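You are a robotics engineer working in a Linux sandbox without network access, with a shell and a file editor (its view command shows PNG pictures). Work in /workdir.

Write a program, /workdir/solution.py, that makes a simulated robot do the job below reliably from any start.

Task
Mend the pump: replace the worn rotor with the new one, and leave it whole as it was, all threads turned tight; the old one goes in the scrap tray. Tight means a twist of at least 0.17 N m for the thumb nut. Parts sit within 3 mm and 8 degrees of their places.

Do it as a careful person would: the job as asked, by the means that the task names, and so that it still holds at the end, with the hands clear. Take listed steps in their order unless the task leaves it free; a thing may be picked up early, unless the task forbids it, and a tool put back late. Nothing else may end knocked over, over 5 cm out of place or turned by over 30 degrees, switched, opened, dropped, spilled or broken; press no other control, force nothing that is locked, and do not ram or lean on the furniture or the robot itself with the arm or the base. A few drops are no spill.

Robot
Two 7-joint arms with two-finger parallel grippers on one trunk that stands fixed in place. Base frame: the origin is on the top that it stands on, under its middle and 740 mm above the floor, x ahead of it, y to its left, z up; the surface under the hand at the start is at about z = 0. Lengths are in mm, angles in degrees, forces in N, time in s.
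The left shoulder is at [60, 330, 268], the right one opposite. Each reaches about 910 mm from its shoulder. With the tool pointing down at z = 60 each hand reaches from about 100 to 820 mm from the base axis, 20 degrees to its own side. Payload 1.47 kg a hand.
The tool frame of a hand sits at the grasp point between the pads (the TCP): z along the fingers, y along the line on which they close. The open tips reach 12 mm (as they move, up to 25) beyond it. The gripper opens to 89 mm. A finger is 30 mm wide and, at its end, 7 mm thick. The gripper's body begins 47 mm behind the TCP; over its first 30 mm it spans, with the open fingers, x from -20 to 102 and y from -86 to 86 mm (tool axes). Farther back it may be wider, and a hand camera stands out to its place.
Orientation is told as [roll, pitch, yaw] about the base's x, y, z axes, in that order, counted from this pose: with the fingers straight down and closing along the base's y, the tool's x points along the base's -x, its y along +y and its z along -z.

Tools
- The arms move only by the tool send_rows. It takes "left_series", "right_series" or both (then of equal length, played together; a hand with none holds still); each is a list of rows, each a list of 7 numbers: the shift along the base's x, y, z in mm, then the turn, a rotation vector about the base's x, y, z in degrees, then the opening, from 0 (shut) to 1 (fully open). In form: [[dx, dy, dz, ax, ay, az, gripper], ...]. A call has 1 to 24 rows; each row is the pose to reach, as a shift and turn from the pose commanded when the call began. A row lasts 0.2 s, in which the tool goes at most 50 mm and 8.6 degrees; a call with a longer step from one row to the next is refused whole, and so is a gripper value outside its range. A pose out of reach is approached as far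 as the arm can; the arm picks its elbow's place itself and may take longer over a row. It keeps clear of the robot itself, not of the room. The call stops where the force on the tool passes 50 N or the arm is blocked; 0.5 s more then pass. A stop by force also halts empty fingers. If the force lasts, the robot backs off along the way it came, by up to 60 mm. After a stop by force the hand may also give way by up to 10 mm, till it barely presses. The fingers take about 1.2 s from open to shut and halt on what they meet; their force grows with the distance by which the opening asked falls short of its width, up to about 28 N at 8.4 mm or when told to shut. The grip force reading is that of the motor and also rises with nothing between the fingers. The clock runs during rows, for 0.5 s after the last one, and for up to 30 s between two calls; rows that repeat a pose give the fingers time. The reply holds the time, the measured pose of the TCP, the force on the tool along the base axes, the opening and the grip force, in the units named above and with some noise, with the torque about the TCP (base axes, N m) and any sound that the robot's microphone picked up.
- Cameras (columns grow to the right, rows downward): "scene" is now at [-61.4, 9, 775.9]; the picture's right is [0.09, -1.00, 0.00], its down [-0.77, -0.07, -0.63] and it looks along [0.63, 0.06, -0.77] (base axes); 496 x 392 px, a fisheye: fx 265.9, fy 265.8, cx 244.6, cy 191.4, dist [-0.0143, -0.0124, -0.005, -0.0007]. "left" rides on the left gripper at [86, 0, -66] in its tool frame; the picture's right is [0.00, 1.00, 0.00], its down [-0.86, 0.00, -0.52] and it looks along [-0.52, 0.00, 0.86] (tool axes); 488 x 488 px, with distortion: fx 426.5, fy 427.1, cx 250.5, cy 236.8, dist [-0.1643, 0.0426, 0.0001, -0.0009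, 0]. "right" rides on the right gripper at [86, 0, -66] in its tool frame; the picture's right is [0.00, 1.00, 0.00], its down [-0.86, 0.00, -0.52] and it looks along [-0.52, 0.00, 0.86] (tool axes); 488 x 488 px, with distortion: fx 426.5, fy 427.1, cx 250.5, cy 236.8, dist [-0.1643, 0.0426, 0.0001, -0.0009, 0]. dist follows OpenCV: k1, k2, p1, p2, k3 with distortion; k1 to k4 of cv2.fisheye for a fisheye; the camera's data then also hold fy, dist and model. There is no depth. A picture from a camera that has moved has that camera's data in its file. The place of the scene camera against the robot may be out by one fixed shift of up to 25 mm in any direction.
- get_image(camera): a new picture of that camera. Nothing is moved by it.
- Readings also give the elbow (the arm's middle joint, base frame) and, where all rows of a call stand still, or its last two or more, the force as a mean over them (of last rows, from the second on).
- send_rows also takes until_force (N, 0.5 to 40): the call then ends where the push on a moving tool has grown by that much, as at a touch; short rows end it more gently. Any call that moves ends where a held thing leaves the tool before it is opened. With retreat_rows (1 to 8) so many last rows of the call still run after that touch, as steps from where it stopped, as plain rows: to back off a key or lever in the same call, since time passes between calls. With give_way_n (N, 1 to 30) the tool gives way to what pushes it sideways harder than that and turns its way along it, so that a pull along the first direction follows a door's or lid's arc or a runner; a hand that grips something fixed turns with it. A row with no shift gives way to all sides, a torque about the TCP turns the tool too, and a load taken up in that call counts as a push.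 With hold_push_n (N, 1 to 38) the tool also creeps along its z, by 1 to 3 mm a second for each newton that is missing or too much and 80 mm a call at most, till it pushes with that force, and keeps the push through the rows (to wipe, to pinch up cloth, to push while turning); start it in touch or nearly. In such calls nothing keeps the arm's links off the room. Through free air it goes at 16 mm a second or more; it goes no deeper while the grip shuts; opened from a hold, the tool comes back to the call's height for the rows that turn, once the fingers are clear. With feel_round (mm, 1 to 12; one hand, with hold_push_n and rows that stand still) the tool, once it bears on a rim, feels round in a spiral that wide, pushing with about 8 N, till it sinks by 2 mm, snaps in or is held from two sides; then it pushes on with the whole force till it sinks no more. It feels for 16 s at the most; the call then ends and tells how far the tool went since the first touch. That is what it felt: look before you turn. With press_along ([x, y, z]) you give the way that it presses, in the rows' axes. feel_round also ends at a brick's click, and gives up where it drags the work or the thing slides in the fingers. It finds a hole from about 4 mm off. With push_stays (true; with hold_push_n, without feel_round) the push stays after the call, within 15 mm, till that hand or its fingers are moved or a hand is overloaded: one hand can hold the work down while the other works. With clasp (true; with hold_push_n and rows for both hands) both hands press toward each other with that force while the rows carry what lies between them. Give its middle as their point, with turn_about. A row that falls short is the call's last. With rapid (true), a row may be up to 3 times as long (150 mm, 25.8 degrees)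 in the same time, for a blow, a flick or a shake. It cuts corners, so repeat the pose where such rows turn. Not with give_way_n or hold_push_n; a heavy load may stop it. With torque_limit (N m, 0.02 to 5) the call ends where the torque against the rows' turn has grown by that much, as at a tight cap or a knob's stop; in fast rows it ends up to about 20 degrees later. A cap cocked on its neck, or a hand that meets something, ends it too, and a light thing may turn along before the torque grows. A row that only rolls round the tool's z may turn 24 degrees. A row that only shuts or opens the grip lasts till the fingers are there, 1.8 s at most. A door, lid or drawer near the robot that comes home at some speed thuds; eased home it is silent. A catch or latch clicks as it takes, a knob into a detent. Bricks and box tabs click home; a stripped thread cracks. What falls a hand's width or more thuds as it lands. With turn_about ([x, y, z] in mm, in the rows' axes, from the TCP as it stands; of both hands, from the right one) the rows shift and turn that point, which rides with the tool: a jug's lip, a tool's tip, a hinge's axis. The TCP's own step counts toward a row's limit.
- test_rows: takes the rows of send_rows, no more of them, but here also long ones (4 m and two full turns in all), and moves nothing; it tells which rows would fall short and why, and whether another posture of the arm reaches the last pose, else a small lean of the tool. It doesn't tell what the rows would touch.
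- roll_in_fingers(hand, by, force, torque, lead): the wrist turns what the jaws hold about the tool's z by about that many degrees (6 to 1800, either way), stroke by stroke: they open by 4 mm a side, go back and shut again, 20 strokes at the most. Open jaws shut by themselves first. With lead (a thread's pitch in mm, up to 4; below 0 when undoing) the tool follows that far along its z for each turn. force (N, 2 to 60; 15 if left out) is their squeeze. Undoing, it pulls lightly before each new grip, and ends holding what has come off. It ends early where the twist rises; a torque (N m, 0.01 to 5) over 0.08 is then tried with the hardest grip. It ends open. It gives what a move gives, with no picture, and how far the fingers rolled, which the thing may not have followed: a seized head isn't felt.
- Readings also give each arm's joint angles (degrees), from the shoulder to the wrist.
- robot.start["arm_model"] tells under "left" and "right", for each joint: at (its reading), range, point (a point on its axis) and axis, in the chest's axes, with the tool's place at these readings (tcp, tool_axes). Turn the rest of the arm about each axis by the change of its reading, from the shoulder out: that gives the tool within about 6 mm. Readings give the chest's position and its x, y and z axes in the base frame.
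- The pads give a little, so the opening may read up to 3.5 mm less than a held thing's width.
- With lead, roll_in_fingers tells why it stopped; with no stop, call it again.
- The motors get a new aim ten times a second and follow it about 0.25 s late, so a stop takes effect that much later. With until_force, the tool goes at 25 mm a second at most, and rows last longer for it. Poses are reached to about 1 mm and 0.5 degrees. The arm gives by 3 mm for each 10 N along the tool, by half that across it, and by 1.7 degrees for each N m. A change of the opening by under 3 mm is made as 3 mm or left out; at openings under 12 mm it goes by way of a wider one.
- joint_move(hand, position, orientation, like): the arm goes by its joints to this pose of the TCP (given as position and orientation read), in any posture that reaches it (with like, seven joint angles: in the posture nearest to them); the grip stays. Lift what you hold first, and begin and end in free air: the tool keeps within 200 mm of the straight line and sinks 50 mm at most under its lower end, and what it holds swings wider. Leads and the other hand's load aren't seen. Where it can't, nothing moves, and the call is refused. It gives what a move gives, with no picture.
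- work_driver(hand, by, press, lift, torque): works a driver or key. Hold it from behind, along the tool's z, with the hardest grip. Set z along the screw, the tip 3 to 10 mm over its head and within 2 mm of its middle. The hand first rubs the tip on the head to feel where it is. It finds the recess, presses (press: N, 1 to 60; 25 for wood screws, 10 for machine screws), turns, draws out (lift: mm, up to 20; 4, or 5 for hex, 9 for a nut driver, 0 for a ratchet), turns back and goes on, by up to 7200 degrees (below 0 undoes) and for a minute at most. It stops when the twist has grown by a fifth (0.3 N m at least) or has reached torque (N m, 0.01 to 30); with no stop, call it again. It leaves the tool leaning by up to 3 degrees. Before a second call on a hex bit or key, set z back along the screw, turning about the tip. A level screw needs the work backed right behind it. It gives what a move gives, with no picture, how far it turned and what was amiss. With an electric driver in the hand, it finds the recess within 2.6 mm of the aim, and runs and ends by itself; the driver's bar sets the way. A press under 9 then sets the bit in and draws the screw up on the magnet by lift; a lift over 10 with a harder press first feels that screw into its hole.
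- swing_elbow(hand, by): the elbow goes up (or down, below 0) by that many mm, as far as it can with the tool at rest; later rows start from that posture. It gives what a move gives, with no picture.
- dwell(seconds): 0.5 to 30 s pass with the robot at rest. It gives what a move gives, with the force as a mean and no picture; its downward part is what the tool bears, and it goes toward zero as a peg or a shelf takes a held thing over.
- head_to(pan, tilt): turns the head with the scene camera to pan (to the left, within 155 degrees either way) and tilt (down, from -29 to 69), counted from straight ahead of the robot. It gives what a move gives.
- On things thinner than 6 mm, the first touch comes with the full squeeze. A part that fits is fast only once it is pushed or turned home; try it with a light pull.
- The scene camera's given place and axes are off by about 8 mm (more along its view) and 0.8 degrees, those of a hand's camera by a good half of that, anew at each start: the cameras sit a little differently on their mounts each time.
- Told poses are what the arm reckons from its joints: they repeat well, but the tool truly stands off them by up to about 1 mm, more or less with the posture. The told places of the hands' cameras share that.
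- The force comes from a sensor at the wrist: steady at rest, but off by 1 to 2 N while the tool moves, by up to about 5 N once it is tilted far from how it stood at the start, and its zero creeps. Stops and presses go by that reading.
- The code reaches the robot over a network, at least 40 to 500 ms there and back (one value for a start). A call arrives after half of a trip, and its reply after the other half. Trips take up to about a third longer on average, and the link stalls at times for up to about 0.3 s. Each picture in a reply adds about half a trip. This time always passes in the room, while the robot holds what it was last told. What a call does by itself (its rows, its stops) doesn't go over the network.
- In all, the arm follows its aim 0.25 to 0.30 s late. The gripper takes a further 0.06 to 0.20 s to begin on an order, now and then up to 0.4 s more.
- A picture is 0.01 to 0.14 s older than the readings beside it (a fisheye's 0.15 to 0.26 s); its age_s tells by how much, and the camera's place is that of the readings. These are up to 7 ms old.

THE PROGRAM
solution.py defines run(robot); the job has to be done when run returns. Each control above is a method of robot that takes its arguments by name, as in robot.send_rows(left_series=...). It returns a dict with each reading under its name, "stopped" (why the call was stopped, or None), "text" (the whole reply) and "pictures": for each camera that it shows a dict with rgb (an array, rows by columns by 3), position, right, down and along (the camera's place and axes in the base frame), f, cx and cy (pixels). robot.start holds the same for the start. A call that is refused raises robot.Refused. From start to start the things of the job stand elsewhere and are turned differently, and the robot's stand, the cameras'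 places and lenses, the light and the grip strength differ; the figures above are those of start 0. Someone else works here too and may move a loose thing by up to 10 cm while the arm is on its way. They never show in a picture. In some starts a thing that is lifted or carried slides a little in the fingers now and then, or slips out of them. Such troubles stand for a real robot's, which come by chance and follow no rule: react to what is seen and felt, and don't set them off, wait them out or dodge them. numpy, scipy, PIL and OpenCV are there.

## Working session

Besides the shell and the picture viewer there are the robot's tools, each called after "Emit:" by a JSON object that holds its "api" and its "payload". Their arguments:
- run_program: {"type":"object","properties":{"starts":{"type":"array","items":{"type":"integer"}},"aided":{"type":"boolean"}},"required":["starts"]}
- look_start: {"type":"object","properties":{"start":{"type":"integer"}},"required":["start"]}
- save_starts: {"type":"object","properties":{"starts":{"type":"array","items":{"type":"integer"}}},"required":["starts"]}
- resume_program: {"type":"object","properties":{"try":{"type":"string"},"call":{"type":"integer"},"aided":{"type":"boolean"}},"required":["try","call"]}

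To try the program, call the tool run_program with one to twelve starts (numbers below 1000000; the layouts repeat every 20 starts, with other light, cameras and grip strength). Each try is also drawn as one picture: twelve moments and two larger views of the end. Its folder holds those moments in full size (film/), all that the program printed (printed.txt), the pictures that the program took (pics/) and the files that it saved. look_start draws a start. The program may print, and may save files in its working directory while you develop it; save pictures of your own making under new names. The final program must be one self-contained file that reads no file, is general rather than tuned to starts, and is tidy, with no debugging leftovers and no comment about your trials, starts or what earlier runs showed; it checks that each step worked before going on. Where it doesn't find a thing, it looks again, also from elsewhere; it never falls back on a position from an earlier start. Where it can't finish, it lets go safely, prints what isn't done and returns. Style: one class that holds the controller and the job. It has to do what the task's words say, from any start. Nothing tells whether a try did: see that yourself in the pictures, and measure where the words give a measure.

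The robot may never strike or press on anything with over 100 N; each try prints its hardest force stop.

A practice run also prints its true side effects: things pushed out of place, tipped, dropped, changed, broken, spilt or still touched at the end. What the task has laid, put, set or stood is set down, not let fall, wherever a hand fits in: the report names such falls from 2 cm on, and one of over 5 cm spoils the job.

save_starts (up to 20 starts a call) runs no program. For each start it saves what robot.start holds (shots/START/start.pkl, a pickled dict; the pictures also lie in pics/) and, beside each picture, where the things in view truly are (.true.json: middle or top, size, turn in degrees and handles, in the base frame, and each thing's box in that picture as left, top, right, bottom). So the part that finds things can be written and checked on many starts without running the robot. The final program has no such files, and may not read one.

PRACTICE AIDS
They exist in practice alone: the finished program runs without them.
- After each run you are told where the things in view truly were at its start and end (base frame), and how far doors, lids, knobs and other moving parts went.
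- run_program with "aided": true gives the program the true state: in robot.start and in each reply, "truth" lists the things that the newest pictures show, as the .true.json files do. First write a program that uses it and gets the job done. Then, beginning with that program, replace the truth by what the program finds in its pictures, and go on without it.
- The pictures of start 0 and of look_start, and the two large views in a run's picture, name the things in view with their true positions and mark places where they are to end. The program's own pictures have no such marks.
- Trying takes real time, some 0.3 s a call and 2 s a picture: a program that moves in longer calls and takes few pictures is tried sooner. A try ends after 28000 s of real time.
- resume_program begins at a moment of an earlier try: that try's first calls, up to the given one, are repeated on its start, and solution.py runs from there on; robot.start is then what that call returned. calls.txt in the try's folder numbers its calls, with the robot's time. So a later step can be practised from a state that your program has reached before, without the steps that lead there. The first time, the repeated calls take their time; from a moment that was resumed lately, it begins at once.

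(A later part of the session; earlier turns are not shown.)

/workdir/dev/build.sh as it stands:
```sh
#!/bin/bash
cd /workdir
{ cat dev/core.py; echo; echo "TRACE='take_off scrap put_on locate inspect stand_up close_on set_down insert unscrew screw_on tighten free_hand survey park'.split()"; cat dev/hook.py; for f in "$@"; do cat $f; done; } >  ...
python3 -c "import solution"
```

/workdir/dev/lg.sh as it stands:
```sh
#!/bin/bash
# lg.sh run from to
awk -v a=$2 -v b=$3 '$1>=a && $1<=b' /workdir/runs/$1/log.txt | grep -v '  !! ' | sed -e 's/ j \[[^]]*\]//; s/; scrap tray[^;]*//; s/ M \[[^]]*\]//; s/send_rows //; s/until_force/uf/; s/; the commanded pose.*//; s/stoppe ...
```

Emit:
{"api": "run_program", "payload": {"starts": [64,61,62,71,65,69,70,60], "aided": true}}

```text
start 64: the program ran to its end; ended at 149 s after 67 calls; force stops 0; side effects: none; picture: runs/021_start64/film.png
truly, at the start (base frame, mm): new rotor middle [250.0, -258.0, 18.0], turned 114.0 degrees; pump cover middle [360.0, -50.0, 87.0], turned -90.0 degrees; thumb nut middle [360.0, 2.0, 89.0], turned -90.0 degrees; thumb nut middle [360.0, -102.0, 89.0], turned -90.0 degrees; worn rotor middle [360.0, -50.0, 74.0], turned -90.0 degrees; scrap tray top [340.0, 200.0, 4.0], turned -90.0 degrees; scrap tray middle [340.0, 200.0, 14.0], turned -90.0 degrees; leaflet middle [689.0, -138.0, 133.0], turned -100.0 degrees
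truly, at the end (base frame, mm): new rotor middle [341.0, -220.0, 18.0], turned 114.0 degrees; pump cover middle [360.0, -50.0, 87.0], turned -90.0 degrees; thumb nut middle [360.0, 2.0, 89.0], turned -90.0 degrees; thumb nut middle [360.0, -102.0, 89.0], turned -90.0 degrees; worn rotor middle [360.0, -50.0, 74.0], turned -90.0 degrees; scrap tray top [340.0, 200.0, 4.0], turned -90.0 degrees; scrap tray middle [340.0, 200.0, 14.0], turned -90.0 degrees
  43   93.3 SHOVED [169.1 -262.1 0.0 39.1 0.0 0.0]
  64  139.1 HANDY [341.5 -219.4 0.0 24.2 0.0 0.0] in 18

start 61: the program ran to its end; ended at 86 s after 40 calls; force stops 0; side effects: dp rotor is still touched; picture: runs/021_start61/film.png
truly, at the start (base frame, mm): new rotor middle [252.0, -247.0, 18.0], turned -48.0 degrees; pump cover middle [310.0, -50.0, 87.0], turned -90.0 degrees; thumb nut middle [310.0, 2.0, 89.0], turned -90.0 degrees; thumb nut middle [310.0, -102.0, 89.0], turned -90.0 degrees; worn rotor middle [310.0, -50.0, 74.0], turned -90.0 degrees; scrap tray top [290.0, 200.0, 4.0], turned -90.0 degrees; leaflet middle [552.0, -81.0, 133.0], turned -86.0 degrees; scrap tray middle [290.0, 200.0, 14.0], turned -90.0 degrees
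truly, at the end (base frame, mm): new rotor middle [189.0, -285.0, 69.0], turned -58.0 degrees; pump cover middle [310.0, -50.0, 87.0], turned -90.0 degrees; thumb nut middle [310.0, 2.0, 89.0], turned -90.0 degrees; thumb nut middle [310.0, -102.0, 89.0], turned -90.0 degrees; worn rotor middle [310.0, -50.0, 74.0], turned -90.0 degrees; scrap tray top [290.0, 200.0, 4.0], turned -90.0 degrees; leaflet middle [552.0, -81.0, 133.0], turned -86.0 degrees; scrap tray middle [290.0, 200.0, 14.0], turned -90.0 degrees
CRASH >>', name, *[_p(x) if getattr(x, 'shape', 0) == (4, 4) else '%.2f' % x if isinstance(x, float) else x for x in a]); return getattr(PumpRepair, name)(s, *a, **k)
                                                                                                                                      ~~~~~~~~~~~~~~~~~~~~~~~~~^^^^^^^^^^^^
  File "solution.py", line 985, in set_down
    self.travel(xy, yaw, pitch)
    ~~~~~~~~~~~^^^^^^^^^^^^^^^^
  File "solution.py", line 544, in travel
    raise RuntimeError(f'the {self.hand} hand did not get through')
RuntimeError: the right hand did not get through

start 62: the program ran to its end; ended at 87 s after 39 calls; force stops 0; side effects: dp rotor is still touched; picture: runs/021_start62/film.png
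truly, at the start (base frame, mm): new rotor middle [251.0, -218.0, 18.0], turned -53.0 degrees; pump cover middle [310.0, -50.0, 87.0], turned -90.0 degrees; thumb nut middle [310.0, 2.0, 89.0], turned -90.0 degrees; thumb nut middle [310.0, -102.0, 89.0], turned -90.0 degrees; worn rotor middle [310.0, -50.0, 74.0], turned -90.0 degrees; scrap tray top [290.0, 200.0, 4.0], turned -90.0 degrees; leaflet middle [571.0, 6.0, 133.0], turned -94.0 degrees; scrap tray middle [290.0, 200.0, 14.0], turned -90.0 degrees
truly, at the end (base frame, mm): new rotor middle [180.0, -257.0, 68.0], turned -58.0 degrees; pump cover middle [310.0, -50.0, 87.0], turned -90.0 degrees; thumb nut middle [310.0, 2.0, 89.0], turned -90.0 degrees; thumb nut middle [310.0, -102.0, 89.0], turned -90.0 degrees; worn rotor middle [310.0, -50.0, 74.0], turned -90.0 degrees; scrap tray top [290.0, 200.0, 4.0], turned -90.0 degrees; scrap tray middle [290.0, 200.0, 14.0], turned -90.0 degrees
CRASH >>', name, *[_p(x) if getattr(x, 'shape', 0) == (4, 4) else '%.2f' % x if isinstance(x, float) else x for x in a]); return getattr(PumpRepair, name)(s, *a, **k)
                                                                                                                                      ~~~~~~~~~~~~~~~~~~~~~~~~~^^^^^^^^^^^^
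  File "solution.py", line 985, in set_down
    self.travel(xy, yaw, pitch)
    ~~~~~~~~~~~^^^^^^^^^^^^^^^^
  File "solution.py", line 544, in travel
    raise RuntimeError(f'the {self.hand} hand did not get through')
RuntimeError: the right hand did not get through

start 71: the program ran to its end; ended at 145 s after 66 calls; force stops 0; side effects: none; picture: runs/021_start71/film.png
truly, at the start (base frame, mm): new rotor middle [233.0, -246.0, 18.0], turned 113.0 degrees; pump cover middle [310.0, 0.0, 87.0], turned -90.0 degrees; thumb nut middle [310.0, 52.0, 89.0], turned -90.0 degrees; thumb nut middle [310.0, -52.0, 89.0], turned -90.0 degrees; worn rotor middle [310.0, 0.0, 74.0], turned -90.0 degrees; scrap tray top [290.0, 250.0, 4.0], turned -90.0 degrees; leaflet middle [554.0, -85.0, 133.0], turned -74.0 degrees; scrap tray middle [290.0, 250.0, 14.0], turned -90.0 degrees
truly, at the end (base frame, mm): new rotor middle [193.0, -54.0, 18.0], turned -141.0 degrees; pump cover middle [310.0, 0.0, 87.0], turned -90.0 degrees; thumb nut middle [310.0, 52.0, 89.0], turned -90.0 degrees; thumb nut middle [310.0, -52.0, 89.0], turned -90.0 degrees; worn rotor middle [310.0, 0.0, 74.0], turned -90.0 degrees; scrap tray top [290.0, 250.0, 4.0], turned -90.0 degrees; scrap tray middle [290.0, 250.0, 14.0], turned -90.0 degrees
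  42   91.2 SHOVED [140.4 -214.7 0.0 -21.9 0.0 0.0]
  63  135.7 HANDY [192.8 -52.9 0.0 38.8 0.0 0.0] in 18

start 65: the program ran to its end; ended at 120 s after 52 calls; force stops 0; side effects: none; picture: runs/021_start65/film.png
truly, at the start (base frame, mm): new rotor middle [136.0, -43.0, 18.0], turned 12.0 degrees; pump cover middle [310.0, -50.0, 87.0], turned -90.0 degrees; thumb nut middle [310.0, 2.0, 89.0], turned -90.0 degrees; thumb nut middle [310.0, -102.0, 89.0], turned -90.0 degrees; worn rotor middle [310.0, -50.0, 74.0], turned -90.0 degrees; scrap tray top [290.0, 200.0, 4.0], turned -90.0 degrees; leaflet middle [531.0, 35.0, 133.0], turned -85.0 degrees; scrap tray middle [290.0, 200.0, 14.0], turned -90.0 degrees
truly, at the end (base frame, mm): new rotor middle [106.0, -71.0, 18.0], turned 12.0 degrees; pump cover middle [310.0, -50.0, 87.0], turned -90.0 degrees; thumb nut middle [310.0, 2.0, 89.0], turned -90.0 degrees; thumb nut middle [310.0, -102.0, 89.0], turned -90.0 degrees; worn rotor middle [310.0, -50.0, 74.0], turned -90.0 degrees; scrap tray top [290.0, 200.0, 4.0], turned -90.0 degrees; scrap tray middle [290.0, 200.0, 14.0], turned -90.0 degrees
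  42   94.4 SHOVED [105.4 -70.5 0.0 11.9 0.0 0.0]
  49  109.8 HANDY [105.7 -70.0 0.0 11.6 0.0 0.0] in 4

start 69: the program ran to its end; ended at 145 s after 54 calls; force stops 0; side effects: none; picture: runs/021_start69/film.png
truly, at the start (base frame, mm): new rotor middle [202.0, -65.0, 18.0], turned -114.0 degrees; pump cover middle [310.0, -50.0, 87.0], turned -90.0 degrees; thumb nut middle [310.0, 2.0, 89.0], turned -90.0 degrees; thumb nut middle [310.0, -102.0, 89.0], turned -90.0 degrees; worn rotor middle [310.0, -50.0, 74.0], turned -90.0 degrees; scrap tray top [290.0, 200.0, 4.0], turned -90.0 degrees; scrap tray middle [290.0, 200.0, 14.0], turned -90.0 degrees; leaflet middle [657.0, -104.0, 133.0], turned -90.0 degrees
truly, at the end (base frame, mm): new rotor middle [124.0, 5.0, 18.0], turned 81.0 degrees; pump cover middle [310.0, -50.0, 87.0], turned -90.0 degrees; thumb nut middle [310.0, 2.0, 89.0], turned -90.0 degrees; thumb nut middle [310.0, -102.0, 89.0], turned -90.0 degrees; worn rotor middle [310.0, -50.0, 74.0], turned -90.0 degrees; scrap tray top [290.0, 200.0, 4.0], turned -90.0 degrees; scrap tray middle [290.0, 200.0, 14.0], turned -90.0 degrees
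  43  109.7 SHOVED [123.9 5.1 0.0 170.5 0.0 0.0]
  51  134.1 HANDY [124.9 5.4 0.0 -9.3 0.0 0.0] in 5

start 70: the program ran to its end; ended at 127 s after 68 calls; force stops 0; side effects: none; picture: runs/021_start70/film.png
truly, at the start (base frame, mm): new rotor middle [234.0, -233.0, 18.0], turned -89.0 degrees; pump cover middle [360.0, 0.0, 87.0], turned -90.0 degrees; thumb nut middle [360.0, 52.0, 89.0], turned -90.0 degrees; thumb nut middle [360.0, -52.0, 89.0], turned -90.0 degrees; worn rotor middle [360.0, 0.0, 74.0], turned -90.0 degrees; scrap tray top [340.0, 250.0, 4.0], turned -90.0 degrees; scrap tray middle [340.0, 250.0, 14.0], turned -90.0 degrees; leaflet middle [696.0, -125.0, 133.0], turned -90.0 degrees
truly, at the end (base frame, mm): new rotor middle [356.0, -386.0, 18.0], turned -119.0 degrees; pump cover middle [360.0, 0.0, 87.0], turned -90.0 degrees; thumb nut middle [360.0, 52.0, 89.0], turned -90.0 degrees; thumb nut middle [360.0, -52.0, 89.0], turned -90.0 degrees; worn rotor middle [360.0, 0.0, 74.0], turned -90.0 degrees; scrap tray top [340.0, 250.0, 4.0], turned -90.0 degrees; scrap tray middle [340.0, 250.0, 14.0], turned -90.0 degrees
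  45   85.0 SHOVED [189.8 -334.9 0.0 -14.5 0.0 0.0]
  65  121.3 HANDY [355.0 -385.3 0.0 -29.2 0.0 0.0] in 17

start 60: the program ran to its end; ended at 171 s after 78 calls; force stops 0; side effects: none; picture: runs/021_start60/film.png
truly, at the start (base frame, mm): new rotor middle [305.0, -200.0, 18.0], turned 78.0 degrees; pump cover middle [310.0, 0.0, 87.0], turned -90.0 degrees; thumb nut middle [310.0, 52.0, 89.0], turned -90.0 degrees; thumb nut middle [310.0, -52.0, 89.0], turned -90.0 degrees; worn rotor middle [310.0, 0.0, 74.0], turned -90.0 degrees; scrap tray top [290.0, 250.0, 4.0], turned -90.0 degrees; leaflet middle [530.0, 28.0, 133.0], turned -95.0 degrees; scrap tray middle [290.0, 250.0, 14.0], turned -90.0 degrees
truly, at the end (base frame, mm): new rotor middle [308.0, -160.0, 18.0], turned 93.0 degrees; pump cover middle [310.0, 0.0, 87.0], turned -90.0 degrees; thumb nut middle [310.0, 52.0, 89.0], turned -90.0 degrees; thumb nut middle [310.0, -52.0, 89.0], turned -90.0 degrees; worn rotor middle [310.0, 0.0, 74.0], turned -90.0 degrees; scrap tray top [290.0, 250.0, 4.0], turned -90.0 degrees; scrap tray middle [290.0, 250.0, 14.0], turned -90.0 degrees
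  43   91.3 SHOVED [205.4 -249.8 0.0 3.5 0.0 0.0]
  75  162.5 HANDY [308.0 -160.8 0.0 3.3 0.0 0.0] in 29
```

```bash
cd /workdir; bash dev/lg.sh 021_start60 46 76 170 | sed 's/; pump cover.*//'; awk '$1>=32' runs/021_start61/log.txt | grep -v '  !! ' | head -12 | sed -e 's/send_rows //; s/ M \[[^]]*\]//; s/ F \[[^]]*\]//' | cut -c1-290
```

```text
  46   98.5 joint_move r  p [260.0 -500.9 319.6] o [-0.2 0.1 -85.4] F [0.1 0.2 0.3] w 88.5 g 0.0 
  46   98.5 >> stand_up new rotor
  46   98.5 >> locate new rotor
  46   98.5 >> inspect new rotor [ 307.45 -201.55]
  47  102.8 r  p [307.1 -201.2 150.0] o [0.1 -0.1 0.1] F [0.3 -0.3 0.2] w 44.4 g 0.1 
  48  102.8 PIC 12 right new rotor [206 -249 0] y93 t0
  48  102.8    match rotor [305.9 -202.7 0.0 -14.9 0.0 0.0] q 0.00
  49  105.9 r  p [307.0 -202.4 250.2] o [0.2 0.0 0.0] F [0.4 -0.2 -0.3] w 88.9 g 0.0 
  50  105.9 PIC 13 right new rotor [206 -249 0] y93 t0
  50  105.9 >> inspect new rotor [309.5   -0.37]
  51  108.6 r  p [310.1 0.3 199.4] o [0.1 0.2 0.1] F [0.2 -0.1 -0.1] w 88.9 g 0.0 
  52  108.6 PIC 14 right new rotor [206 -249 0] y93 t0
  53  111.2 r  p [309.3 -0.5 200.2] o [-0.4 -0.1 -120.2] F [0.2 0.0 -0.1] w 88.9 g 0.1 
  54  111.2 PIC 15 right new rotor [206 -249 0] y93 t0
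  55  113.7 r  p [309.8 -1.2 200.2] o [0.2 0.0 119.8] F [0.0 -0.1 -0.1] w 88.9 g 0.2 
  56  113.7 PIC 16 right new rotor [206 -249 0] y93 t0
  56  113.7    examine new rotor [352.3 18.4 91.1 0.0 -87.3 -0.1] tilt 87 q 0.25 (9 s)
  57  123.8 head_to r {'pan': 0, 'tilt': 62} p [309.6 -1.1 200.0] o [0.1 0.0 120.2] F [0.1 0.0 -0.1] w 88.9 g 0.1 
  57  123.8 >> survey
  57  123.8 >> park right
  58  127.9 r  p [259.0 -500.4 319.6] o [0.1 0.0 120.2] F [0.2 0.2 0.0] w 88.9 g 0.0 
  59  131.9 joint_move r  p [259.2 -499.9 319.8] o [0.0 -0.1 -85.5] F [0.3 0.1 -0.1] w 88.9 g 0.0 
  60  131.9 PIC 17 scene new rotor [206 -249 0] y93 t0
  60  131.9 >> inspect new rotor [ 207.5 -252.1]
  61  136.4 r  p [222.1 -244.5 149.6] o [0.1 -0.1 -107.3] F [0.1 0.1 0.1] w 44.4 g 0.1 
  62  136.4 PIC 18 right new rotor [206 -249 0] y93 t0
  62  136.4    match rotor [206.1 -250.2 0.0 3.2 0.0 0.0] q 0.94
  63  136.4 test_rows [-14 -6 -101 19 11 91 0] every row is in reach
  63  136.4 >> close_on new rotor [206.1 -250.2 0.0 3.2 0.0 0.0] [ 208.19 -250.8    48.5   -15.     20.      0.  ] 0.34 3.90 25.90
  64  142.4 r  p [209.6 -250.4 150.2] o [-0.2 20.0 -14.8] F [0.2 -0.4 1.0] w 30.4 g 0.0 
  65  147.5 r {'uf': 6} p [208.8 -250.2 49.0] o [-0.3 20.0 -14.9] F [0.3 -0.5 1.1] w 30.4 g 0.1 
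  66  149.1 r  p [208.9 -250.2 49.1] o [-0.3 20.0 -14.9] F [0.3 -0.6 1.2] w 17.8 g 28.3 
  67  150.4 r {'uf': 15} p [208.8 -250.1 56.7] o [-0.3 19.9 -15.0] F [0.2 -0.6 0.8] w 17.8 g 27.8 
  68  150.4 test_rows [102 89 -7 0 0 0 0] every row is in reach
  68  150.4 >> set_down [ 310 -162] -15.00 20.00
  69  153.0 r  p [311.6 -161.3 91.1] o [-0.2 20.0 -14.9] F [0.2 -0.6 1.0] w 17.8 g 28.0 
  70  155.4 r {'uf': 6} p [311.0 -161.9 59.0] o [-0.3 20.0 -14.9] F [0.2 -0.6 0.9] w 17.8 g 27.7 
  71  157.5 r {'uf': 3} p [311.5 -161.6 48.7] o [-0.2 20.0 -14.9] F [0.4 -0.7 1.4] w 17.8 g 28.2 row 7  TOUCH
  72  159.0 r  p [311.5 -161.6 48.7] o [-0.2 20.0 -14.9] F [0.3 -0.5 0.8] w 44.4 g 0.1 
  73  160.7 r  p [310.6 -161.2 150.7] o [-0.2 19.8 -14.9] F [0.3 -0.3 0.9] w 44.4 g 0.2 
  73  160.7 >> locate new rotor
  73  160.7 >> inspect new rotor [ 308.91 -160.94]
  74  162.5 r  p [310.0 -160.7 150.0] o [-0.3 0.1 3.4] F [0.2 0.1 0.1] w 44.4 g 0.0 
  75  162.5 PIC 19 right new rotor [308 -160 0] y93 t0
  75  162.5    match rotor [308.0 -160.8 0.0 3.3 0.0 0.0] q 0.96
  75  162.5 HANDY [308.0 -160.8 0.0 3.3 0.0 0.0] in 29
  75  162.5 >> free_hand
  75  162.5 >> park right
  76  164.3 r  p [309.1 -161.2 200.9] o [0.3 -0.1 3.3] F [0.2 0.1 0.2] w 44.4 g 0.1 
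  32   67.0 PIC 11 right new rotor [252 -247 0] y-48 t0; pump cover [310 -50 74] y-90 t0; thumb nut [310 2 79] y-90 t0; thumb nut [310 -102 79] y-90 t0; worn rotor [310 -50 56] y-90 t0; scrap tray [290 200 0] y-90 t0
  32   67.0    match rotor [251.8 -246.0 0.0 41.0 0.0 0.0] q 0.92
  33   67.0 test_rows [-77 -63 -102 4 30 -15 0] right hand would fall short: row 15, 16, 17 (row 15: the arm would meet the robot's body; short by 6.0 mm and 2.0 degrees; no clear posture reaches th
  34   67.0 test_rows [-78 -59 -102 -39 -10 -146 0] every row is in reach
  35   67.0 test_rows [1 7 -102 -16 -27 -59 0] every row is in reach
  35   67.0 >> close_on new rotor [251.8 -246.0 0.0 41.0 0.0 0.0] [ 248.94 -241.07   47.82  -60.    -30.      0.  ] 0.34 3.90 25.90
  36   73.7 r  p [249.0 -240.5 149.7] o [0.0 -29.9 -60.2] w 29.9 g 0.0 j [11 -58 46 169 9 65 -86] 
  37   79.8 r {'until_force': 6} p [248.7 -241.1 48.3] o [-0.2 -29.8 -60.1] w 29.9 g 0.1 j [64 -21 -18 173 -48 50 -33] 
  38   81.2 r  p [248.7 -241.1 48.3] o [-0.1 -29.8 -60.1] w 17.7 g 27.2 j [64 -22 -18 173 -48 50 -33] 
  39   83.3 r {'until_force': 15} p [248.7 -240.6 73.2] o [-0.2 -29.8 -60.1] w 17.7 g 27.9 j [65 -29 -16 172 -44 57 -37] 
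  39   83.3 >> set_down [ 169.91 -307.17] -150.00 -30.00
  40   85.6 r  p [189.1 -290.5 98.6] o [-0.2 -7.3 -70.3] w 17.7 g 27.9 j [78 -115 -56 181 -60 121 -33] right hand out of reach, approached as far as the arm can: row 7 (row 7: joint 2, 4 at its end (1 is at the shoulder); short by 5.0 mm and 1.0 degrees)
```

```bash
cd /workdir; bash dev/build.sh
```

```text
(no output)
```

Emit:
{"api": "run_program", "payload": {"starts": [72,73,74,75,76,77,78,79,64,67,81,83], "aided": true}}

```text
start 72: the program ran to its end; ended at 565 s after 227 calls; force stops 0; side effects: none; picture: runs/022_start72/film.png
truly, at the start (base frame, mm): new rotor middle [177.0, -46.0, 18.0], turned -106.0 degrees; pump cover middle [310.0, 0.0, 87.0], turned -90.0 degrees; thumb nut middle [310.0, 52.0, 89.0], turned -90.0 degrees; thumb nut middle [310.0, -52.0, 89.0], turned -90.0 degrees; worn rotor middle [310.0, 0.0, 74.0], turned -90.0 degrees; scrap tray top [290.0, 250.0, 4.0], turned -90.0 degrees; scrap tray middle [290.0, 250.0, 14.0], turned -90.0 degrees; leaflet middle [650.0, 92.0, 133.0], turned -91.0 degrees
truly, at the end (base frame, mm): new rotor middle [310.0, 0.0, 74.0], turned 0.0 degrees; pump cover middle [311.0, 0.0, 87.0], turned -90.0 degrees; thumb nut middle [310.0, 52.0, 88.0], turned 71.0 degrees; thumb nut middle [310.0, -52.0, 88.0], turned 95.0 degrees; worn rotor middle [290.0, 249.0, 22.0], turned -60.0 degrees; scrap tray top [290.0, 250.0, 4.0], turned -90.0 degrees; scrap tray middle [290.0, 250.0, 14.0], turned -90.0 degrees
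The pump is mended.
 227  565.3 END wall 870

start 73: the program ran to its end; ended at 560 s after 222 calls; force stops 0; side effects: none; picture: runs/022_start73/film.png
truly, at the start (base frame, mm): new rotor middle [459.0, -266.0, 18.0], turned -167.0 degrees; pump cover middle [360.0, -100.0, 87.0], turned -90.0 degrees; thumb nut middle [360.0, -48.0, 89.0], turned -90.0 degrees; thumb nut middle [360.0, -152.0, 89.0], turned -90.0 degrees; worn rotor middle [360.0, -100.0, 74.0], turned -90.0 degrees; scrap tray top [340.0, 150.0, 4.0], turned -90.0 degrees; scrap tray middle [340.0, 150.0, 14.0], turned -90.0 degrees; leaflet middle [683.0, -213.0, 133.0], turned -102.0 degrees
truly, at the end (base frame, mm): new rotor middle [360.0, -100.0, 74.0], turned 0.0 degrees; pump cover middle [361.0, -100.0, 87.0], turned -90.0 degrees; thumb nut middle [360.0, -48.0, 88.0], turned 80.0 degrees; thumb nut middle [360.0, -152.0, 88.0], turned 80.0 degrees; worn rotor middle [339.0, 149.0, 22.0], turned -90.0 degrees; scrap tray top [340.0, 150.0, 4.0], turned -90.0 degrees
The pump is mended.
 222  560.2 END wall 883

start 74: the program ran to its end; ended at 573 s after 238 calls; force stops 0; side effects: none; picture: runs/022_start74/film.png
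truly, at the start (base frame, mm): new rotor middle [271.0, -200.0, 18.0], turned -99.0 degrees; pump cover middle [360.0, 0.0, 87.0], turned -90.0 degrees; thumb nut middle [360.0, 52.0, 89.0], turned -90.0 degrees; thumb nut middle [360.0, -52.0, 89.0], turned -90.0 degrees; worn rotor middle [360.0, 0.0, 74.0], turned -90.0 degrees; scrap tray top [340.0, 250.0, 4.0], turned -90.0 degrees; scrap tray middle [340.0, 250.0, 14.0], turned -90.0 degrees; leaflet middle [603.0, -15.0, 133.0], turned -82.0 degrees
truly, at the end (base frame, mm): new rotor middle [360.0, 0.0, 74.0], turned -90.0 degrees; pump cover middle [360.0, 1.0, 87.0], turned -90.0 degrees; thumb nut middle [360.0, 52.0, 88.0], turned 72.0 degrees; thumb nut middle [360.0, -52.0, 88.0], turned 79.0 degrees; worn rotor middle [339.0, 249.0, 22.0], turned -45.0 degrees; scrap tray top [340.0, 250.0, 4.0], turned -90.0 degrees; scrap tray middle [340.0, 250.0, 14.0], turned -90.0 degrees
Could not put the cover on: the fingers did not get hold of the cover.
The pump is mended.
 238  572.6 END wall 871

start 75: the program ran to its end; ended at 597 s after 228 calls; force stops 0; side effects: none; picture: runs/022_start75/film.png
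truly, at the start (base frame, mm): new rotor middle [147.0, 82.0, 18.0], turned -38.0 degrees; pump cover middle [310.0, 100.0, 87.0], turned -90.0 degrees; thumb nut middle [310.0, 152.0, 89.0], turned -90.0 degrees; thumb nut middle [310.0, 48.0, 89.0], turned -90.0 degrees; worn rotor middle [310.0, 100.0, 74.0], turned -90.0 degrees; scrap tray top [290.0, 350.0, 4.0], turned -90.0 degrees; leaflet middle [598.0, -7.0, 133.0], turned -75.0 degrees; scrap tray middle [290.0, 350.0, 14.0], turned -90.0 degrees; glove box middle [680.0, 630.0, 35.0], turned -84.0 degrees
truly, at the end (base frame, mm): new rotor middle [310.0, 100.0, 74.0], turned 0.0 degrees; pump cover middle [311.0, 100.0, 87.0], turned -90.0 degrees; thumb nut middle [310.0, 152.0, 88.0], turned 73.0 degrees; thumb nut middle [310.0, 48.0, 88.0], turned 94.0 degrees; worn rotor middle [290.0, 349.0, 22.0], turned -31.0 degrees; scrap tray top [290.0, 350.0, 4.0], turned -90.0 degrees; scrap tray middle [290.0, 350.0, 14.0], turned -90.0 degrees
The pump is mended.
 228  596.4 END wall 911

start 76: the program ran to its end; ended at 811 s after 403 calls; force stops 0; side effects: none; picture: runs/022_start76/film.png
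truly, at the start (base frame, mm): new rotor middle [295.0, -218.0, 18.0], turned -52.0 degrees; pump cover middle [360.0, 0.0, 87.0], turned -90.0 degrees; thumb nut middle [360.0, 52.0, 89.0], turned -90.0 degrees; thumb nut middle [360.0, -52.0, 89.0], turned -90.0 degrees; worn rotor middle [360.0, 0.0, 74.0], turned -90.0 degrees; scrap tray top [340.0, 250.0, 4.0], turned -90.0 degrees; scrap tray middle [340.0, 250.0, 14.0], turned -90.0 degrees; leaflet middle [661.0, 13.0, 133.0], turned -99.0 degrees
truly, at the end (base frame, mm): new rotor middle [360.0, 0.0, 74.0], turned 0.0 degrees; pump cover middle [361.0, 1.0, 87.0], turned -90.0 degrees; thumb nut middle [34.0, -68.0, 10.0], turned 132.0 degrees; thumb nut middle [360.0, -52.0, 88.0], turned 86.0 degrees; worn rotor middle [340.0, 250.0, 22.0], turned -45.0 degrees; scrap tray top [340.0, 250.0, 4.0], turned -90.0 degrees; scrap tray middle [340.0, 250.0, 14.0], turned -90.0 degrees
Could not screw the left nut on: the left nut is not in the fingers.
Could not screw the left nut on: the left nut is not to be found.
Could not screw the left nut on: the right hand does not get there.
Could not screw the left nut on: the right hand does not get there.
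Could not screw the left nut on: the right hand does not get there.
Could not screw the left nut on: the right hand does not get there.
Could not screw the left nut on: the right hand does not get there.
Not done: screw the left nut on
 403  810.9 END wall 1347

start 77: the program ran to its end; ended at 612 s after 236 calls; force stops 0; side effects: none; picture: runs/022_start77/film.png
truly, at the start (base frame, mm): new rotor middle [242.0, -210.0, 18.0], turned 110.0 degrees; pump cover middle [310.0, -50.0, 87.0], turned -90.0 degrees; thumb nut middle [310.0, 2.0, 89.0], turned -90.0 degrees; thumb nut middle [310.0, -102.0, 89.0], turned -90.0 degrees; worn rotor middle [310.0, -50.0, 74.0], turned -90.0 degrees; scrap tray top [290.0, 200.0, 4.0], turned -90.0 degrees; scrap tray middle [290.0, 200.0, 14.0], turned -90.0 degrees; leaflet middle [580.0, -174.0, 133.0], turned -100.0 degrees
truly, at the end (base frame, mm): new rotor middle [310.0, -50.0, 74.0], turned -180.0 degrees; pump cover middle [311.0, -50.0, 87.0], turned -90.0 degrees; thumb nut middle [310.0, 2.0, 88.0], turned 69.0 degrees; thumb nut middle [310.0, -102.0, 88.0], turned 80.0 degrees; worn rotor middle [289.0, 199.0, 22.0], turned -64.0 degrees; scrap tray top [290.0, 200.0, 4.0], turned -90.0 degrees; scrap tray middle [290.0, 200.0, 14.0], turned -90.0 degrees
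Could not put the new rotor in: the new rotor is not in the fingers.
The pump is mended.
 236  612.1 END wall 984

start 78: the program ran to its end; ended at 621 s after 231 calls; force stops 0; side effects: none; picture: runs/022_start78/film.png
truly, at the start (base frame, mm): new rotor middle [356.0, -121.0, 18.0], turned -148.0 degrees; pump cover middle [310.0, 100.0, 87.0], turned -90.0 degrees; thumb nut middle [310.0, 152.0, 89.0], turned -90.0 degrees; thumb nut middle [310.0, 48.0, 89.0], turned -90.0 degrees; worn rotor middle [310.0, 100.0, 74.0], turned -90.0 degrees; scrap tray top [290.0, 350.0, 4.0], turned -90.0 degrees; leaflet middle [541.0, 53.0, 133.0], turned -86.0 degrees; scrap tray middle [290.0, 350.0, 14.0], turned -90.0 degrees
truly, at the end (base frame, mm): new rotor middle [310.0, 100.0, 74.0], turned -90.0 degrees; pump cover middle [310.0, 100.0, 87.0], turned -90.0 degrees; thumb nut middle [310.0, 152.0, 88.0], turned 75.0 degrees; thumb nut middle [310.0, 48.0, 88.0], turned 79.0 degrees; worn rotor middle [290.0, 350.0, 22.0], turned -30.0 degrees; scrap tray top [290.0, 350.0, 4.0], turned -90.0 degrees; scrap tray middle [290.0, 350.0, 14.0], turned -90.0 degrees
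Could not take the right nut off: the right nut is not in the fingers.
The pump is mended.
 231  620.6 END wall 971

start 79: the program ran to its end; ended at 666 s after 229 calls; force stops 0; side effects: none; picture: runs/022_start79/film.png
truly, at the start (base frame, mm): new rotor middle [422.0, 83.0, 18.0], turned -145.0 degrees; pump cover middle [360.0, -50.0, 87.0], turned -90.0 degrees; thumb nut middle [360.0, 2.0, 89.0], turned -90.0 degrees; thumb nut middle [360.0, -102.0, 89.0], turned -90.0 degrees; worn rotor middle [360.0, -50.0, 74.0], turned -90.0 degrees; scrap tray top [340.0, 200.0, 4.0], turned -90.0 degrees; scrap tray middle [340.0, 200.0, 14.0], turned -90.0 degrees; leaflet middle [624.0, 25.0, 133.0], turned -95.0 degrees
truly, at the end (base frame, mm): new rotor middle [360.0, -50.0, 74.0], turned -90.0 degrees; pump cover middle [361.0, -50.0, 87.0], turned -90.0 degrees; thumb nut middle [360.0, 2.0, 88.0], turned 98.0 degrees; thumb nut middle [360.0, -102.0, 88.0], turned 79.0 degrees; worn rotor middle [340.0, 199.0, 22.0], turned -60.0 degrees; scrap tray top [340.0, 200.0, 4.0], turned -90.0 degrees; scrap tray middle [340.0, 200.0, 14.0], turned -90.0 degrees
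The pump is mended.
 229  665.3 END wall 1041

start 64: the program ran to its end; ended at 596 s after 236 calls; force stops 0; side effects: none; picture: runs/022_start64/film.png
truly, at the start (base frame, mm): new rotor middle [250.0, -258.0, 18.0], turned 114.0 degrees; pump cover middle [360.0, -50.0, 87.0], turned -90.0 degrees; thumb nut middle [360.0, 2.0, 89.0], turned -90.0 degrees; thumb nut middle [360.0, -102.0, 89.0], turned -90.0 degrees; worn rotor middle [360.0, -50.0, 74.0], turned -90.0 degrees; scrap tray top [340.0, 200.0, 4.0], turned -90.0 degrees; scrap tray middle [340.0, 200.0, 14.0], turned -90.0 degrees; leaflet middle [689.0, -138.0, 133.0], turned -100.0 degrees
truly, at the end (base frame, mm): new rotor middle [360.0, -50.0, 74.0], turned -180.0 degrees; pump cover middle [360.0, -50.0, 87.0], turned -90.0 degrees; thumb nut middle [360.0, 2.0, 88.0], turned 87.0 degrees; thumb nut middle [360.0, -102.0, 88.0], turned 77.0 degrees; worn rotor middle [339.0, 200.0, 22.0], turned -60.0 degrees; scrap tray top [340.0, 200.0, 4.0], turned -90.0 degrees; scrap tray middle [340.0, 200.0, 14.0], turned -90.0 degrees
Could not put the cover on: the cover is not in the fingers.
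The pump is mended.
 236  595.7 END wall 883

start 67: the program ran to its end; ended at 600 s after 227 calls; force stops 0; side effects: none; picture: runs/022_start67/film.png
truly, at the start (base frame, mm): new rotor middle [279.0, -41.0, 18.0], turned -51.0 degrees; pump cover middle [360.0, 100.0, 87.0], turned -90.0 degrees; thumb nut middle [360.0, 152.0, 89.0], turned -90.0 degrees; thumb nut middle [360.0, 48.0, 89.0], turned -90.0 degrees; worn rotor middle [360.0, 100.0, 74.0], turned -90.0 degrees; scrap tray top [340.0, 350.0, 4.0], turned -90.0 degrees; scrap tray middle [340.0, 350.0, 14.0], turned -90.0 degrees; leaflet middle [658.0, 210.0, 133.0], turned -99.0 degrees
truly, at the end (base frame, mm): new rotor middle [360.0, 100.0, 74.0], turned 1.0 degrees; pump cover middle [360.0, 101.0, 87.0], turned -90.0 degrees; thumb nut middle [360.0, 152.0, 88.0], turned 71.0 degrees; thumb nut middle [360.0, 48.0, 88.0], turned 92.0 degrees; worn rotor middle [341.0, 350.0, 22.0], turned -30.0 degrees; scrap tray top [340.0, 350.0, 4.0], turned -90.0 degrees; scrap tray middle [340.0, 350.0, 14.0], turned -90.0 degrees
The pump is mended.
 227  600.1 END wall 884

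start 81: the program ran to its end; ended at 700 s after 241 calls; force stops 0; side effects: none; picture: runs/022_start81/film.png
truly, at the start (base frame, mm): new rotor middle [252.0, -247.0, 18.0], turned -48.0 degrees; pump cover middle [310.0, -50.0, 87.0], turned -90.0 degrees; thumb nut middle [310.0, 2.0, 89.0], turned -90.0 degrees; thumb nut middle [310.0, -102.0, 89.0], turned -90.0 degrees; worn rotor middle [310.0, -50.0, 74.0], turned -90.0 degrees; scrap tray top [290.0, 200.0, 4.0], turned -90.0 degrees; leaflet middle [552.0, -81.0, 133.0], turned -86.0 degrees; scrap tray middle [290.0, 200.0, 14.0], turned -90.0 degrees
truly, at the end (base frame, mm): new rotor middle [310.0, -50.0, 74.0], turned 90.0 degrees; pump cover middle [310.0, -50.0, 87.0], turned -90.0 degrees; thumb nut middle [310.0, 2.0, 88.0], turned 61.0 degrees; thumb nut middle [310.0, -102.0, 88.0], turned 75.0 degrees; worn rotor middle [289.0, 199.0, 22.0], turned -60.0 degrees; scrap tray top [290.0, 200.0, 4.0], turned -90.0 degrees; scrap tray middle [290.0, 200.0, 14.0], turned -90.0 degrees
Could not put the new rotor in: the new rotor is not in the fingers.
Could not put the new rotor in: the fingers did not get hold of the new rotor.
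The pump is mended.
 241  699.6 END wall 1002

start 83: the program ran to its end; ended at 592 s after 225 calls; force stops 0; side effects: none; picture: runs/022_start83/film.png
truly, at the start (base frame, mm): new rotor middle [431.0, -259.0, 18.0], turned -118.0 degrees; pump cover middle [360.0, 0.0, 87.0], turned -90.0 degrees; thumb nut middle [360.0, 52.0, 89.0], turned -90.0 degrees; thumb nut middle [360.0, -52.0, 89.0], turned -90.0 degrees; worn rotor middle [360.0, 0.0, 74.0], turned -90.0 degrees; scrap tray top [340.0, 250.0, 4.0], turned -90.0 degrees; leaflet middle [635.0, 112.0, 133.0], turned -95.0 degrees; scrap tray middle [340.0, 250.0, 14.0], turned -90.0 degrees
truly, at the end (base frame, mm): new rotor middle [360.0, 0.0, 74.0], turned -90.0 degrees; pump cover middle [361.0, 0.0, 87.0], turned -90.0 degrees; thumb nut middle [360.0, 52.0, 88.0], turned 66.0 degrees; thumb nut middle [360.0, -52.0, 88.0], turned 79.0 degrees; worn rotor middle [339.0, 250.0, 22.0], turned -45.0 degrees; scrap tray top [340.0, 250.0, 4.0], turned -90.0 degrees; scrap tray middle [340.0, 250.0, 14.0], turned -90.0 degrees
The pump is mended.
 225  591.5 END wall 846
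```

```bash
cd /workdir; n=$(grep ">> put_on left nut" runs/022_start76/log.txt | head -1 | awk '{print $1}'); bash dev/lg.sh 022_start76 $n $((n+100)) 200 | sed 's/new rotor[^;]*; pump cover[^;]*; //; s/; worn rotor.*//; s/ F \[[^]]*\]//' | grep -v ">> park\|joint_move" | head -130
```

```text
 180  479.6 r  p [360.0 -52.4 150.5] o [0.0 -0.1 -37.2] w 36.0 g 0.1 
 180  479.6 >> put_on left nut
 180  479.6 >> stand_up left nut
 180  479.6 >> locate left nut
 180  479.6 >> inspect left nut [249.71  42.03]
 181  482.4 r  p [249.8 41.9 150.2] o [0.1 0.0 4.1] w 44.8 g 0.0 
 182  482.4 PIC 26 right thumb nut [250 43 0] y125 t0; thumb nut [360 -52 79] y86 t0
 182  482.4    match nut [250.3 42.2 0.0 -0.0 0.0 0.0] q 1.00
 182  482.4 >> close_on left nut [250.3 42.2 0.0 -0.0 0.0 0.0] [250.33  42.18  28.5   15.     0.     0.  ] 0.50 20.60 28.60
 183  484.2 r  p [250.6 42.3 150.7] o [-0.2 0.2 14.7] w 44.8 g 0.1 
 184  489.6 r {'uf': 6} p [250.3 42.6 43.5] o [-0.2 0.1 14.6] w 44.8 g 0.0 
 185  491.0 r {'uf': 6} p [250.4 42.5 28.3] o [-0.2 0.2 14.6] w 44.8 g 0.1 
 186  492.6 r  p [250.4 42.5 28.5] o [-0.2 0.1 14.6] w 24.3 g 27.8 
 187  492.6 PIC 27 right thumb nut [250 43 0] y124 t1; thumb nut [360 -52 79] y86 t0
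 187  492.6 HOLD left nut [-0.1 0.0 -28.5 -14.6 -0.0 0.2] -> [-0.7 0.1 -27.9 -14.8 -0.0 0.2] world [249.8 42.2 0.4 -0.2 0.0 0.0]
 187  492.6 >> insert 84
 188  496.3 r  p [361.1 51.0 130.4] o [0.0 0.1 0.1] w 0.0 g 19.9 row 12  the held thing left the tool
 188  496.3 >> free_hand
 189  498.0 r  p [361.2 51.0 130.4] o [0.0 0.0 0.1] w 44.0 g 0.1 
 190  499.2 r  p [360.7 51.0 150.3] o [0.0 -0.1 0.2] w 44.0 g 0.0 
 190  499.2 >> put_on left nut
 190  499.2 >> stand_up left nut
 190  499.2 >> locate left nut
 190  499.2 >> inspect left nut [359.91  -0.29]
 191  502.0 r  p [359.8 -0.2 200.2] o [0.1 -0.1 0.2] w 88.3 g 0.1 
 192  502.0 PIC 28 right thumb nut [34 -68 0] y132 t180; thumb nut [360 -52 79] y86 t0
 193  504.6 r  p [360.3 -0.3 199.8] o [-0.1 -0.2 -119.7] w 88.3 g 0.1 
 194  504.6 PIC 29 right thumb nut [34 -68 0] y132 t180; thumb nut [360 -52 79] y86 t0
 195  507.2 r  p [359.4 0.1 200.4] o [0.0 0.3 120.2] w 88.3 g 0.0 
 196  507.2 PIC 30 right thumb nut [34 -68 0] y132 t180; thumb nut [360 -52 79] y86 t0
 196  507.2    examine left nut [355.3 -9.9 82.0 -32.0 30.0 -83.9] tilt 85 q 0.29 (2 s)
 197  515.3 r  p [360.6 37.3 237.0] o [0.0 0.0 -63.5] w 88.3 g 0.1 
 198  517.6 r  p [360.2 50.9 249.7] o [0.0 0.0 0.5] w 88.3 g 0.1 
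 199  517.6 PIC 31 right thumb nut [34 -68 0] y132 t180; thumb nut [360 -52 79] y86 t0
 200  519.3 head_to r {'pan': 0, 'tilt': 62} p [360.4 50.7 250.2] o [0.1 0.0 0.3] w 88.3 g 0.2 
 200  519.3 >> survey
 201  523.8 r  p [259.9 -500.7 319.8] o [0.2 0.0 0.4] w 88.3 g 0.0 
 203  526.4 PIC 32 scene thumb nut [34 -68 0] y132 t180; thumb nut [360 -52 79] y86 t0
 203  526.4 >> inspect left nut [ 81.67 -13.47]
 204  533.0 r  p [82.3 -13.4 174.7] o [-0.1 0.3 30.3] w 44.5 g 0.0 
 205  533.0 PIC 33 right thumb nut [34 -68 0] y132 t180; thumb nut [360 -52 79] y86 t0
 205  533.0    match nut [110.0 3.0 0.0 -0.0 0.0 0.0] q 0.30
 206  538.3 r  p [108.9 3.9 149.6] o [0.1 -0.4 -89.6] w 44.5 g 0.2 
 207  538.3 PIC 34 right thumb nut [34 -68 0] y132 t180; thumb nut [360 -52 79] y86 t0
 208  541.1 r  p [109.9 3.6 150.2] o [-0.1 0.2 150.3] w 44.5 g 0.0 
 209  541.1 PIC 35 right thumb nut [34 -68 0] y132 t180; thumb nut [360 -52 79] y86 t0
 209  541.1    examine left nut [97.8 -3.0 29.2 -51.7 -59.7 59.1] tilt 75 q 0.11 (0 s)
 209  541.1 >> inspect left nut [81.81 13.29]
 210  547.2 r  p [92.0 10.0 174.2] o [-0.1 -0.1 -62.4] w 44.5 g 0.1 
 211  549.6 r  p [85.3 12.0 174.4] o [-0.1 0.1 -3.4] w 44.5 g 0.0 right hand out of reach, approached as far as the arm can: row 8 (row 8: the arm would meet the robot's body; short 
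 212  549.6 PIC 36 right thumb nut [34 -68 0] y132 t180; thumb nut [360 -52 79] y86 t0
 212  549.6    match nut [113.1 15.5 0.0 -0.0 0.0 0.0] q 0.33
 213  555.5 r  p [112.8 13.9 150.2] o [0.3 -0.2 -123.3] w 44.5 g 0.1 
 214  555.5 PIC 37 right thumb nut [34 -68 0] y132 t180; thumb nut [360 -52 79] y86 t0
 215  558.1 r  p [113.0 15.0 149.5] o [-0.3 0.3 116.5] w 44.5 g 0.1 
 216  558.1 PIC 38 right thumb nut [34 -68 0] y132 t180; thumb nut [360 -52 79] y86 t0
 216  558.1    examine left nut [116.7 15.2 8.8 -0.0 -42.8 -2.1] tilt 43 q 0.14 (0 s)
 216  558.1 >> inspect left nut [646.18  57.64]
 217  560.3 r  p [112.5 13.3 200.1] o [0.2 0.0 116.2] w 44.5 g 0.1 
 218  563.3 r  p [156.3 -141.0 236.1] o [0.1 -0.5 116.4] w 88.8 g 0.0 row 9  the arm was blocked (arm near the robot's body)
 220  574.8 l  p [605.7 103.9 311.3] o [0.1 0.2 36.3] w 44.0 g 0.0 
 221  576.0 l  p [647.2 57.3 312.6] o [0.1 0.0 30.3] w 44.0 g 0.0 
 222  576.0 PIC 39 left thumb nut [34 -68 0] y132 t180; thumb nut [360 -52 79] y86 t0
 222  576.0    match nut [668.3 135.2 0.0 0.0 0.0 0.0] q 0.57
 223  578.2 l  p [667.8 135.4 311.3] o [-0.1 0.2 30.4] w 44.0 g 0.0 
 224  578.2 PIC 40 left thumb nut [34 -68 0] y132 t180; thumb nut [360 -52 79] y86 t0
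 224  578.2    match nut [658.6 98.4 0.0 0.0 0.0 0.0] q 0.46
 225  580.0 l  p [658.4 98.2 311.9] o [-0.3 -0.4 30.0] w 44.0 g 0.1 
 226  580.0 PIC 41 left thumb nut [34 -68 0] y132 t180; thumb nut [360 -52 79] y86 t0
 226  580.0    match nut [664.3 120.4 0.0 0.0 0.0 0.0] q 0.50
 227  584.5 l  p [662.1 117.5 311.5] o [0.2 0.2 150.6] w 44.0 g 0.0 
 228  584.5 PIC 42 left thumb nut [34 -68 0] y132 t180; thumb nut [360 -52 79] y86 t0
 229  587.1 l  p [660.9 116.3 312.4] o [0.0 0.0 -89.8] w 44.0 g 0.2 
 230  587.1 PIC 43 left thumb nut [34 -68 0] y132 t180; thumb nut [360 -52 79] y86 t0
 230  587.1    examine left nut [654.5 122.7 2.8 74.3 59.2 85.5] tilt 88 q 0.41 (0 s)
 230  587.1 >> inspect left nut [412.92 -61.69]
 231  593.2 l  p [259.9 500.5 319.5] o [0.0 -0.5 -89.6] w 88.8 g 0.2 
 233  604.0 r  p [413.4 -62.9 150.6] o [-0.1 0.1 -14.9] w 44.5 g 0.0 
 234  604.0 PIC 44 right thumb nut [34 -68 0] y132 t180; thumb nut [360 -52 79] y86 t0
 234  604.0    match nut [409.9 -60.2 0.0 0.0 0.0 0.0] q 0.00
 235  605.9 head_to r {'pan': 15, 'tilt': 62} p [412.9 -62.9 150.0] o [-0.1 0.1 -14.9] w 44.5 g 0.0 
 235  605.9 >> survey
 236  608.1 r  p [413.6 -61.4 199.5] o [0.1 -0.2 -14.4] w 44.5 g 0.0 
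 237  613.0 r  p [260.0 -499.3 319.5] o [0.3 -0.3 -14.4] w 88.8 g 0.1 
 239  615.0 PIC 45 scene thumb nut [34 -68 0] y132 t180; thumb nut [360 -52 79] y86 t0
 239  615.0 >> inspect left nut [ 81.88 -19.81]
 240  619.1 r  p [180.3 -286.3 243.8] o [0.0 0.0 -33.6] w 44.0 g 0.1 right hand out of reach, approached as far as the arm can: row 10 (row 10: the arm would meet the robot's body; sh
 241  619.1 PIC 46 right thumb nut [34 -68 0] y132 t180; thumb nut [360 -52 79] y86 t0
 241  619.1    match nut [72.9 -28.8 0.0 0.0 0.0 0.0] q 0.00
 241  619.1 >> inspect left nut [81.76  8.  ]
 242  623.7 r  p [82.0 8.9 163.3] o [0.1 0.1 30.2] w 44.0 g 0.0 
 243  623.7 PIC 47 right thumb nut [34 -68 0] y132 t180; thumb nut [360 -52 79] y86 t0
 243  623.7    match nut [114.6 55.6 0.0 -0.0 0.0 0.0] q 0.30
 243  623.7 >> inspect left nut [648.92  55.69]
 244  625.5 r  p [82.5 7.2 200.5] o [-0.3 -0.3 30.6] w 44.0 g 0.1 
 245  630.7 r  p [260.6 -501.0 319.6] o [-0.2 -0.3 30.7] w 88.8 g 0.1 
 247  640.4 l  p [604.2 107.3 312.5] o [0.1 0.1 36.7] w 44.8 g 0.1 
 248  641.7 l  p [649.7 55.8 311.4] o [-0.1 0.3 30.2] w 44.8 g 0.1 
 249  641.7 PIC 48 left thumb nut [34 -68 0] y132 t180; thumb nut [360 -52 79] y86 t0
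 249  641.7    match nut [666.9 135.5 0.0 0.0 0.0 0.0] q 0.52
 250  643.7 l  p [666.6 135.1 312.7] o [0.2 -0.3 30.2] w 44.8 g 0.1 
 251  643.7 PIC 49 left thumb nut [34 -68 0] y132 t180; thumb nut [360 -52 79] y86 t0
 251  643.7    match nut [659.3 98.2 0.0 0.0 0.0 0.0] q 0.50
 252  645.5 l  p [659.4 99.0 310.9] o [-0.1 -0.2 30.3] w 44.8 g 0.1 
 253  645.5 PIC 50 left thumb nut [34 -68 0] y132 t180; thumb nut [360 -52 79] y86 t0
 253  645.5    match nut [663.8 120.2 0.0 -0.0 0.0 0.0] q 0.62
 254  650.0 l  p [661.3 115.9 313.2] o [0.2 0.1 150.3] w 44.8 g 0.1 
 255  650.0 PIC 51 left thumb nut [34 -68 0] y132 t180; thumb nut [360 -52 79] y86 t0
 256  652.6 l  p [661.3 117.1 311.5] o [-0.1 -0.1 -89.6] w 44.8 g 0.1 
 257  652.6 PIC 52 left thumb nut [34 -68 0] y132 t180; thumb nut [360 -52 79] y86 t0
 257  652.6    examine left nut [655.2 123.8 -3.1 74.0 59.2 86.1] tilt 88 q 0.40 (0 s)
 257  652.6 >> inspect left nut [414.75 -65.38]
 258  658.7 l  p [259.6 499.3 320.4] o [0.0 0.3 -89.9] w 88.8 g 0.0 
 260  668.7 r  p [415.5 -65.5 149.5] o [0.1 0.1 -14.7] w 44.8 g 0.0 
 261  668.7 PIC 53 right thumb nut [34 -68 0] y132 t180; thumb nut [360 -52 79] y86 t0
 261  668.7    match nut [420.0 -70.7 0.0 -0.0 0.0 0.0] q 0.19
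 262  671.7 r  p [470.2 -1.5 250.4] o [-0.2 -0.2 -14.7] w 88.8 g 0.0 
 263  671.7 PIC 54 right thumb nut [34 -68 0] y132 t180; thumb nut [360 -52 79] y86 t0
 263  671.7 >> inspect left nut [412.31  51.31]
 264  675.0 r  p [412.3 52.0 149.9] o [0.0 0.2 -14.7] w 44.8 g 0.1 
 265  675.0 PIC 55 right thumb nut [34 -68 0] y132 t180; thumb nut [360 -52 79] y86 t0
 265  675.0    match nut [306.1 -6.4 0.0 -0.0 0.0 0.0] q 0.31
 265  675.0 >> inspect left nut [412.55  14.43]
 266  676.8 r  p [411.9 13.6 150.0] o [0.2 0.2 -14.6] w 44.8 g 0.1 
 267  676.8 PIC 56 right thumb nut [34 -68 0] y132 t180; thumb nut [360 -52 79] y86 t0
 267  676.8    match nut [306.0 -50.2 0.0 -0.0 0.0 0.0] q 0.30
 267  676.8 >> inspect left nut [413.15 -27.05]
 268  678.6 r  p [413.7 -26.5 149.8] o [-0.3 -0.1 -14.6] w 44.8 g 0.0 
 269  678.6 PIC 57 right thumb nut [34 -68 0] y132 t180; thumb nut [360 -52 79] y86 t0
 269  678.6    match nut [523.6 -89.5 0.0 0.0 0.0 0.0] q 0.21
```

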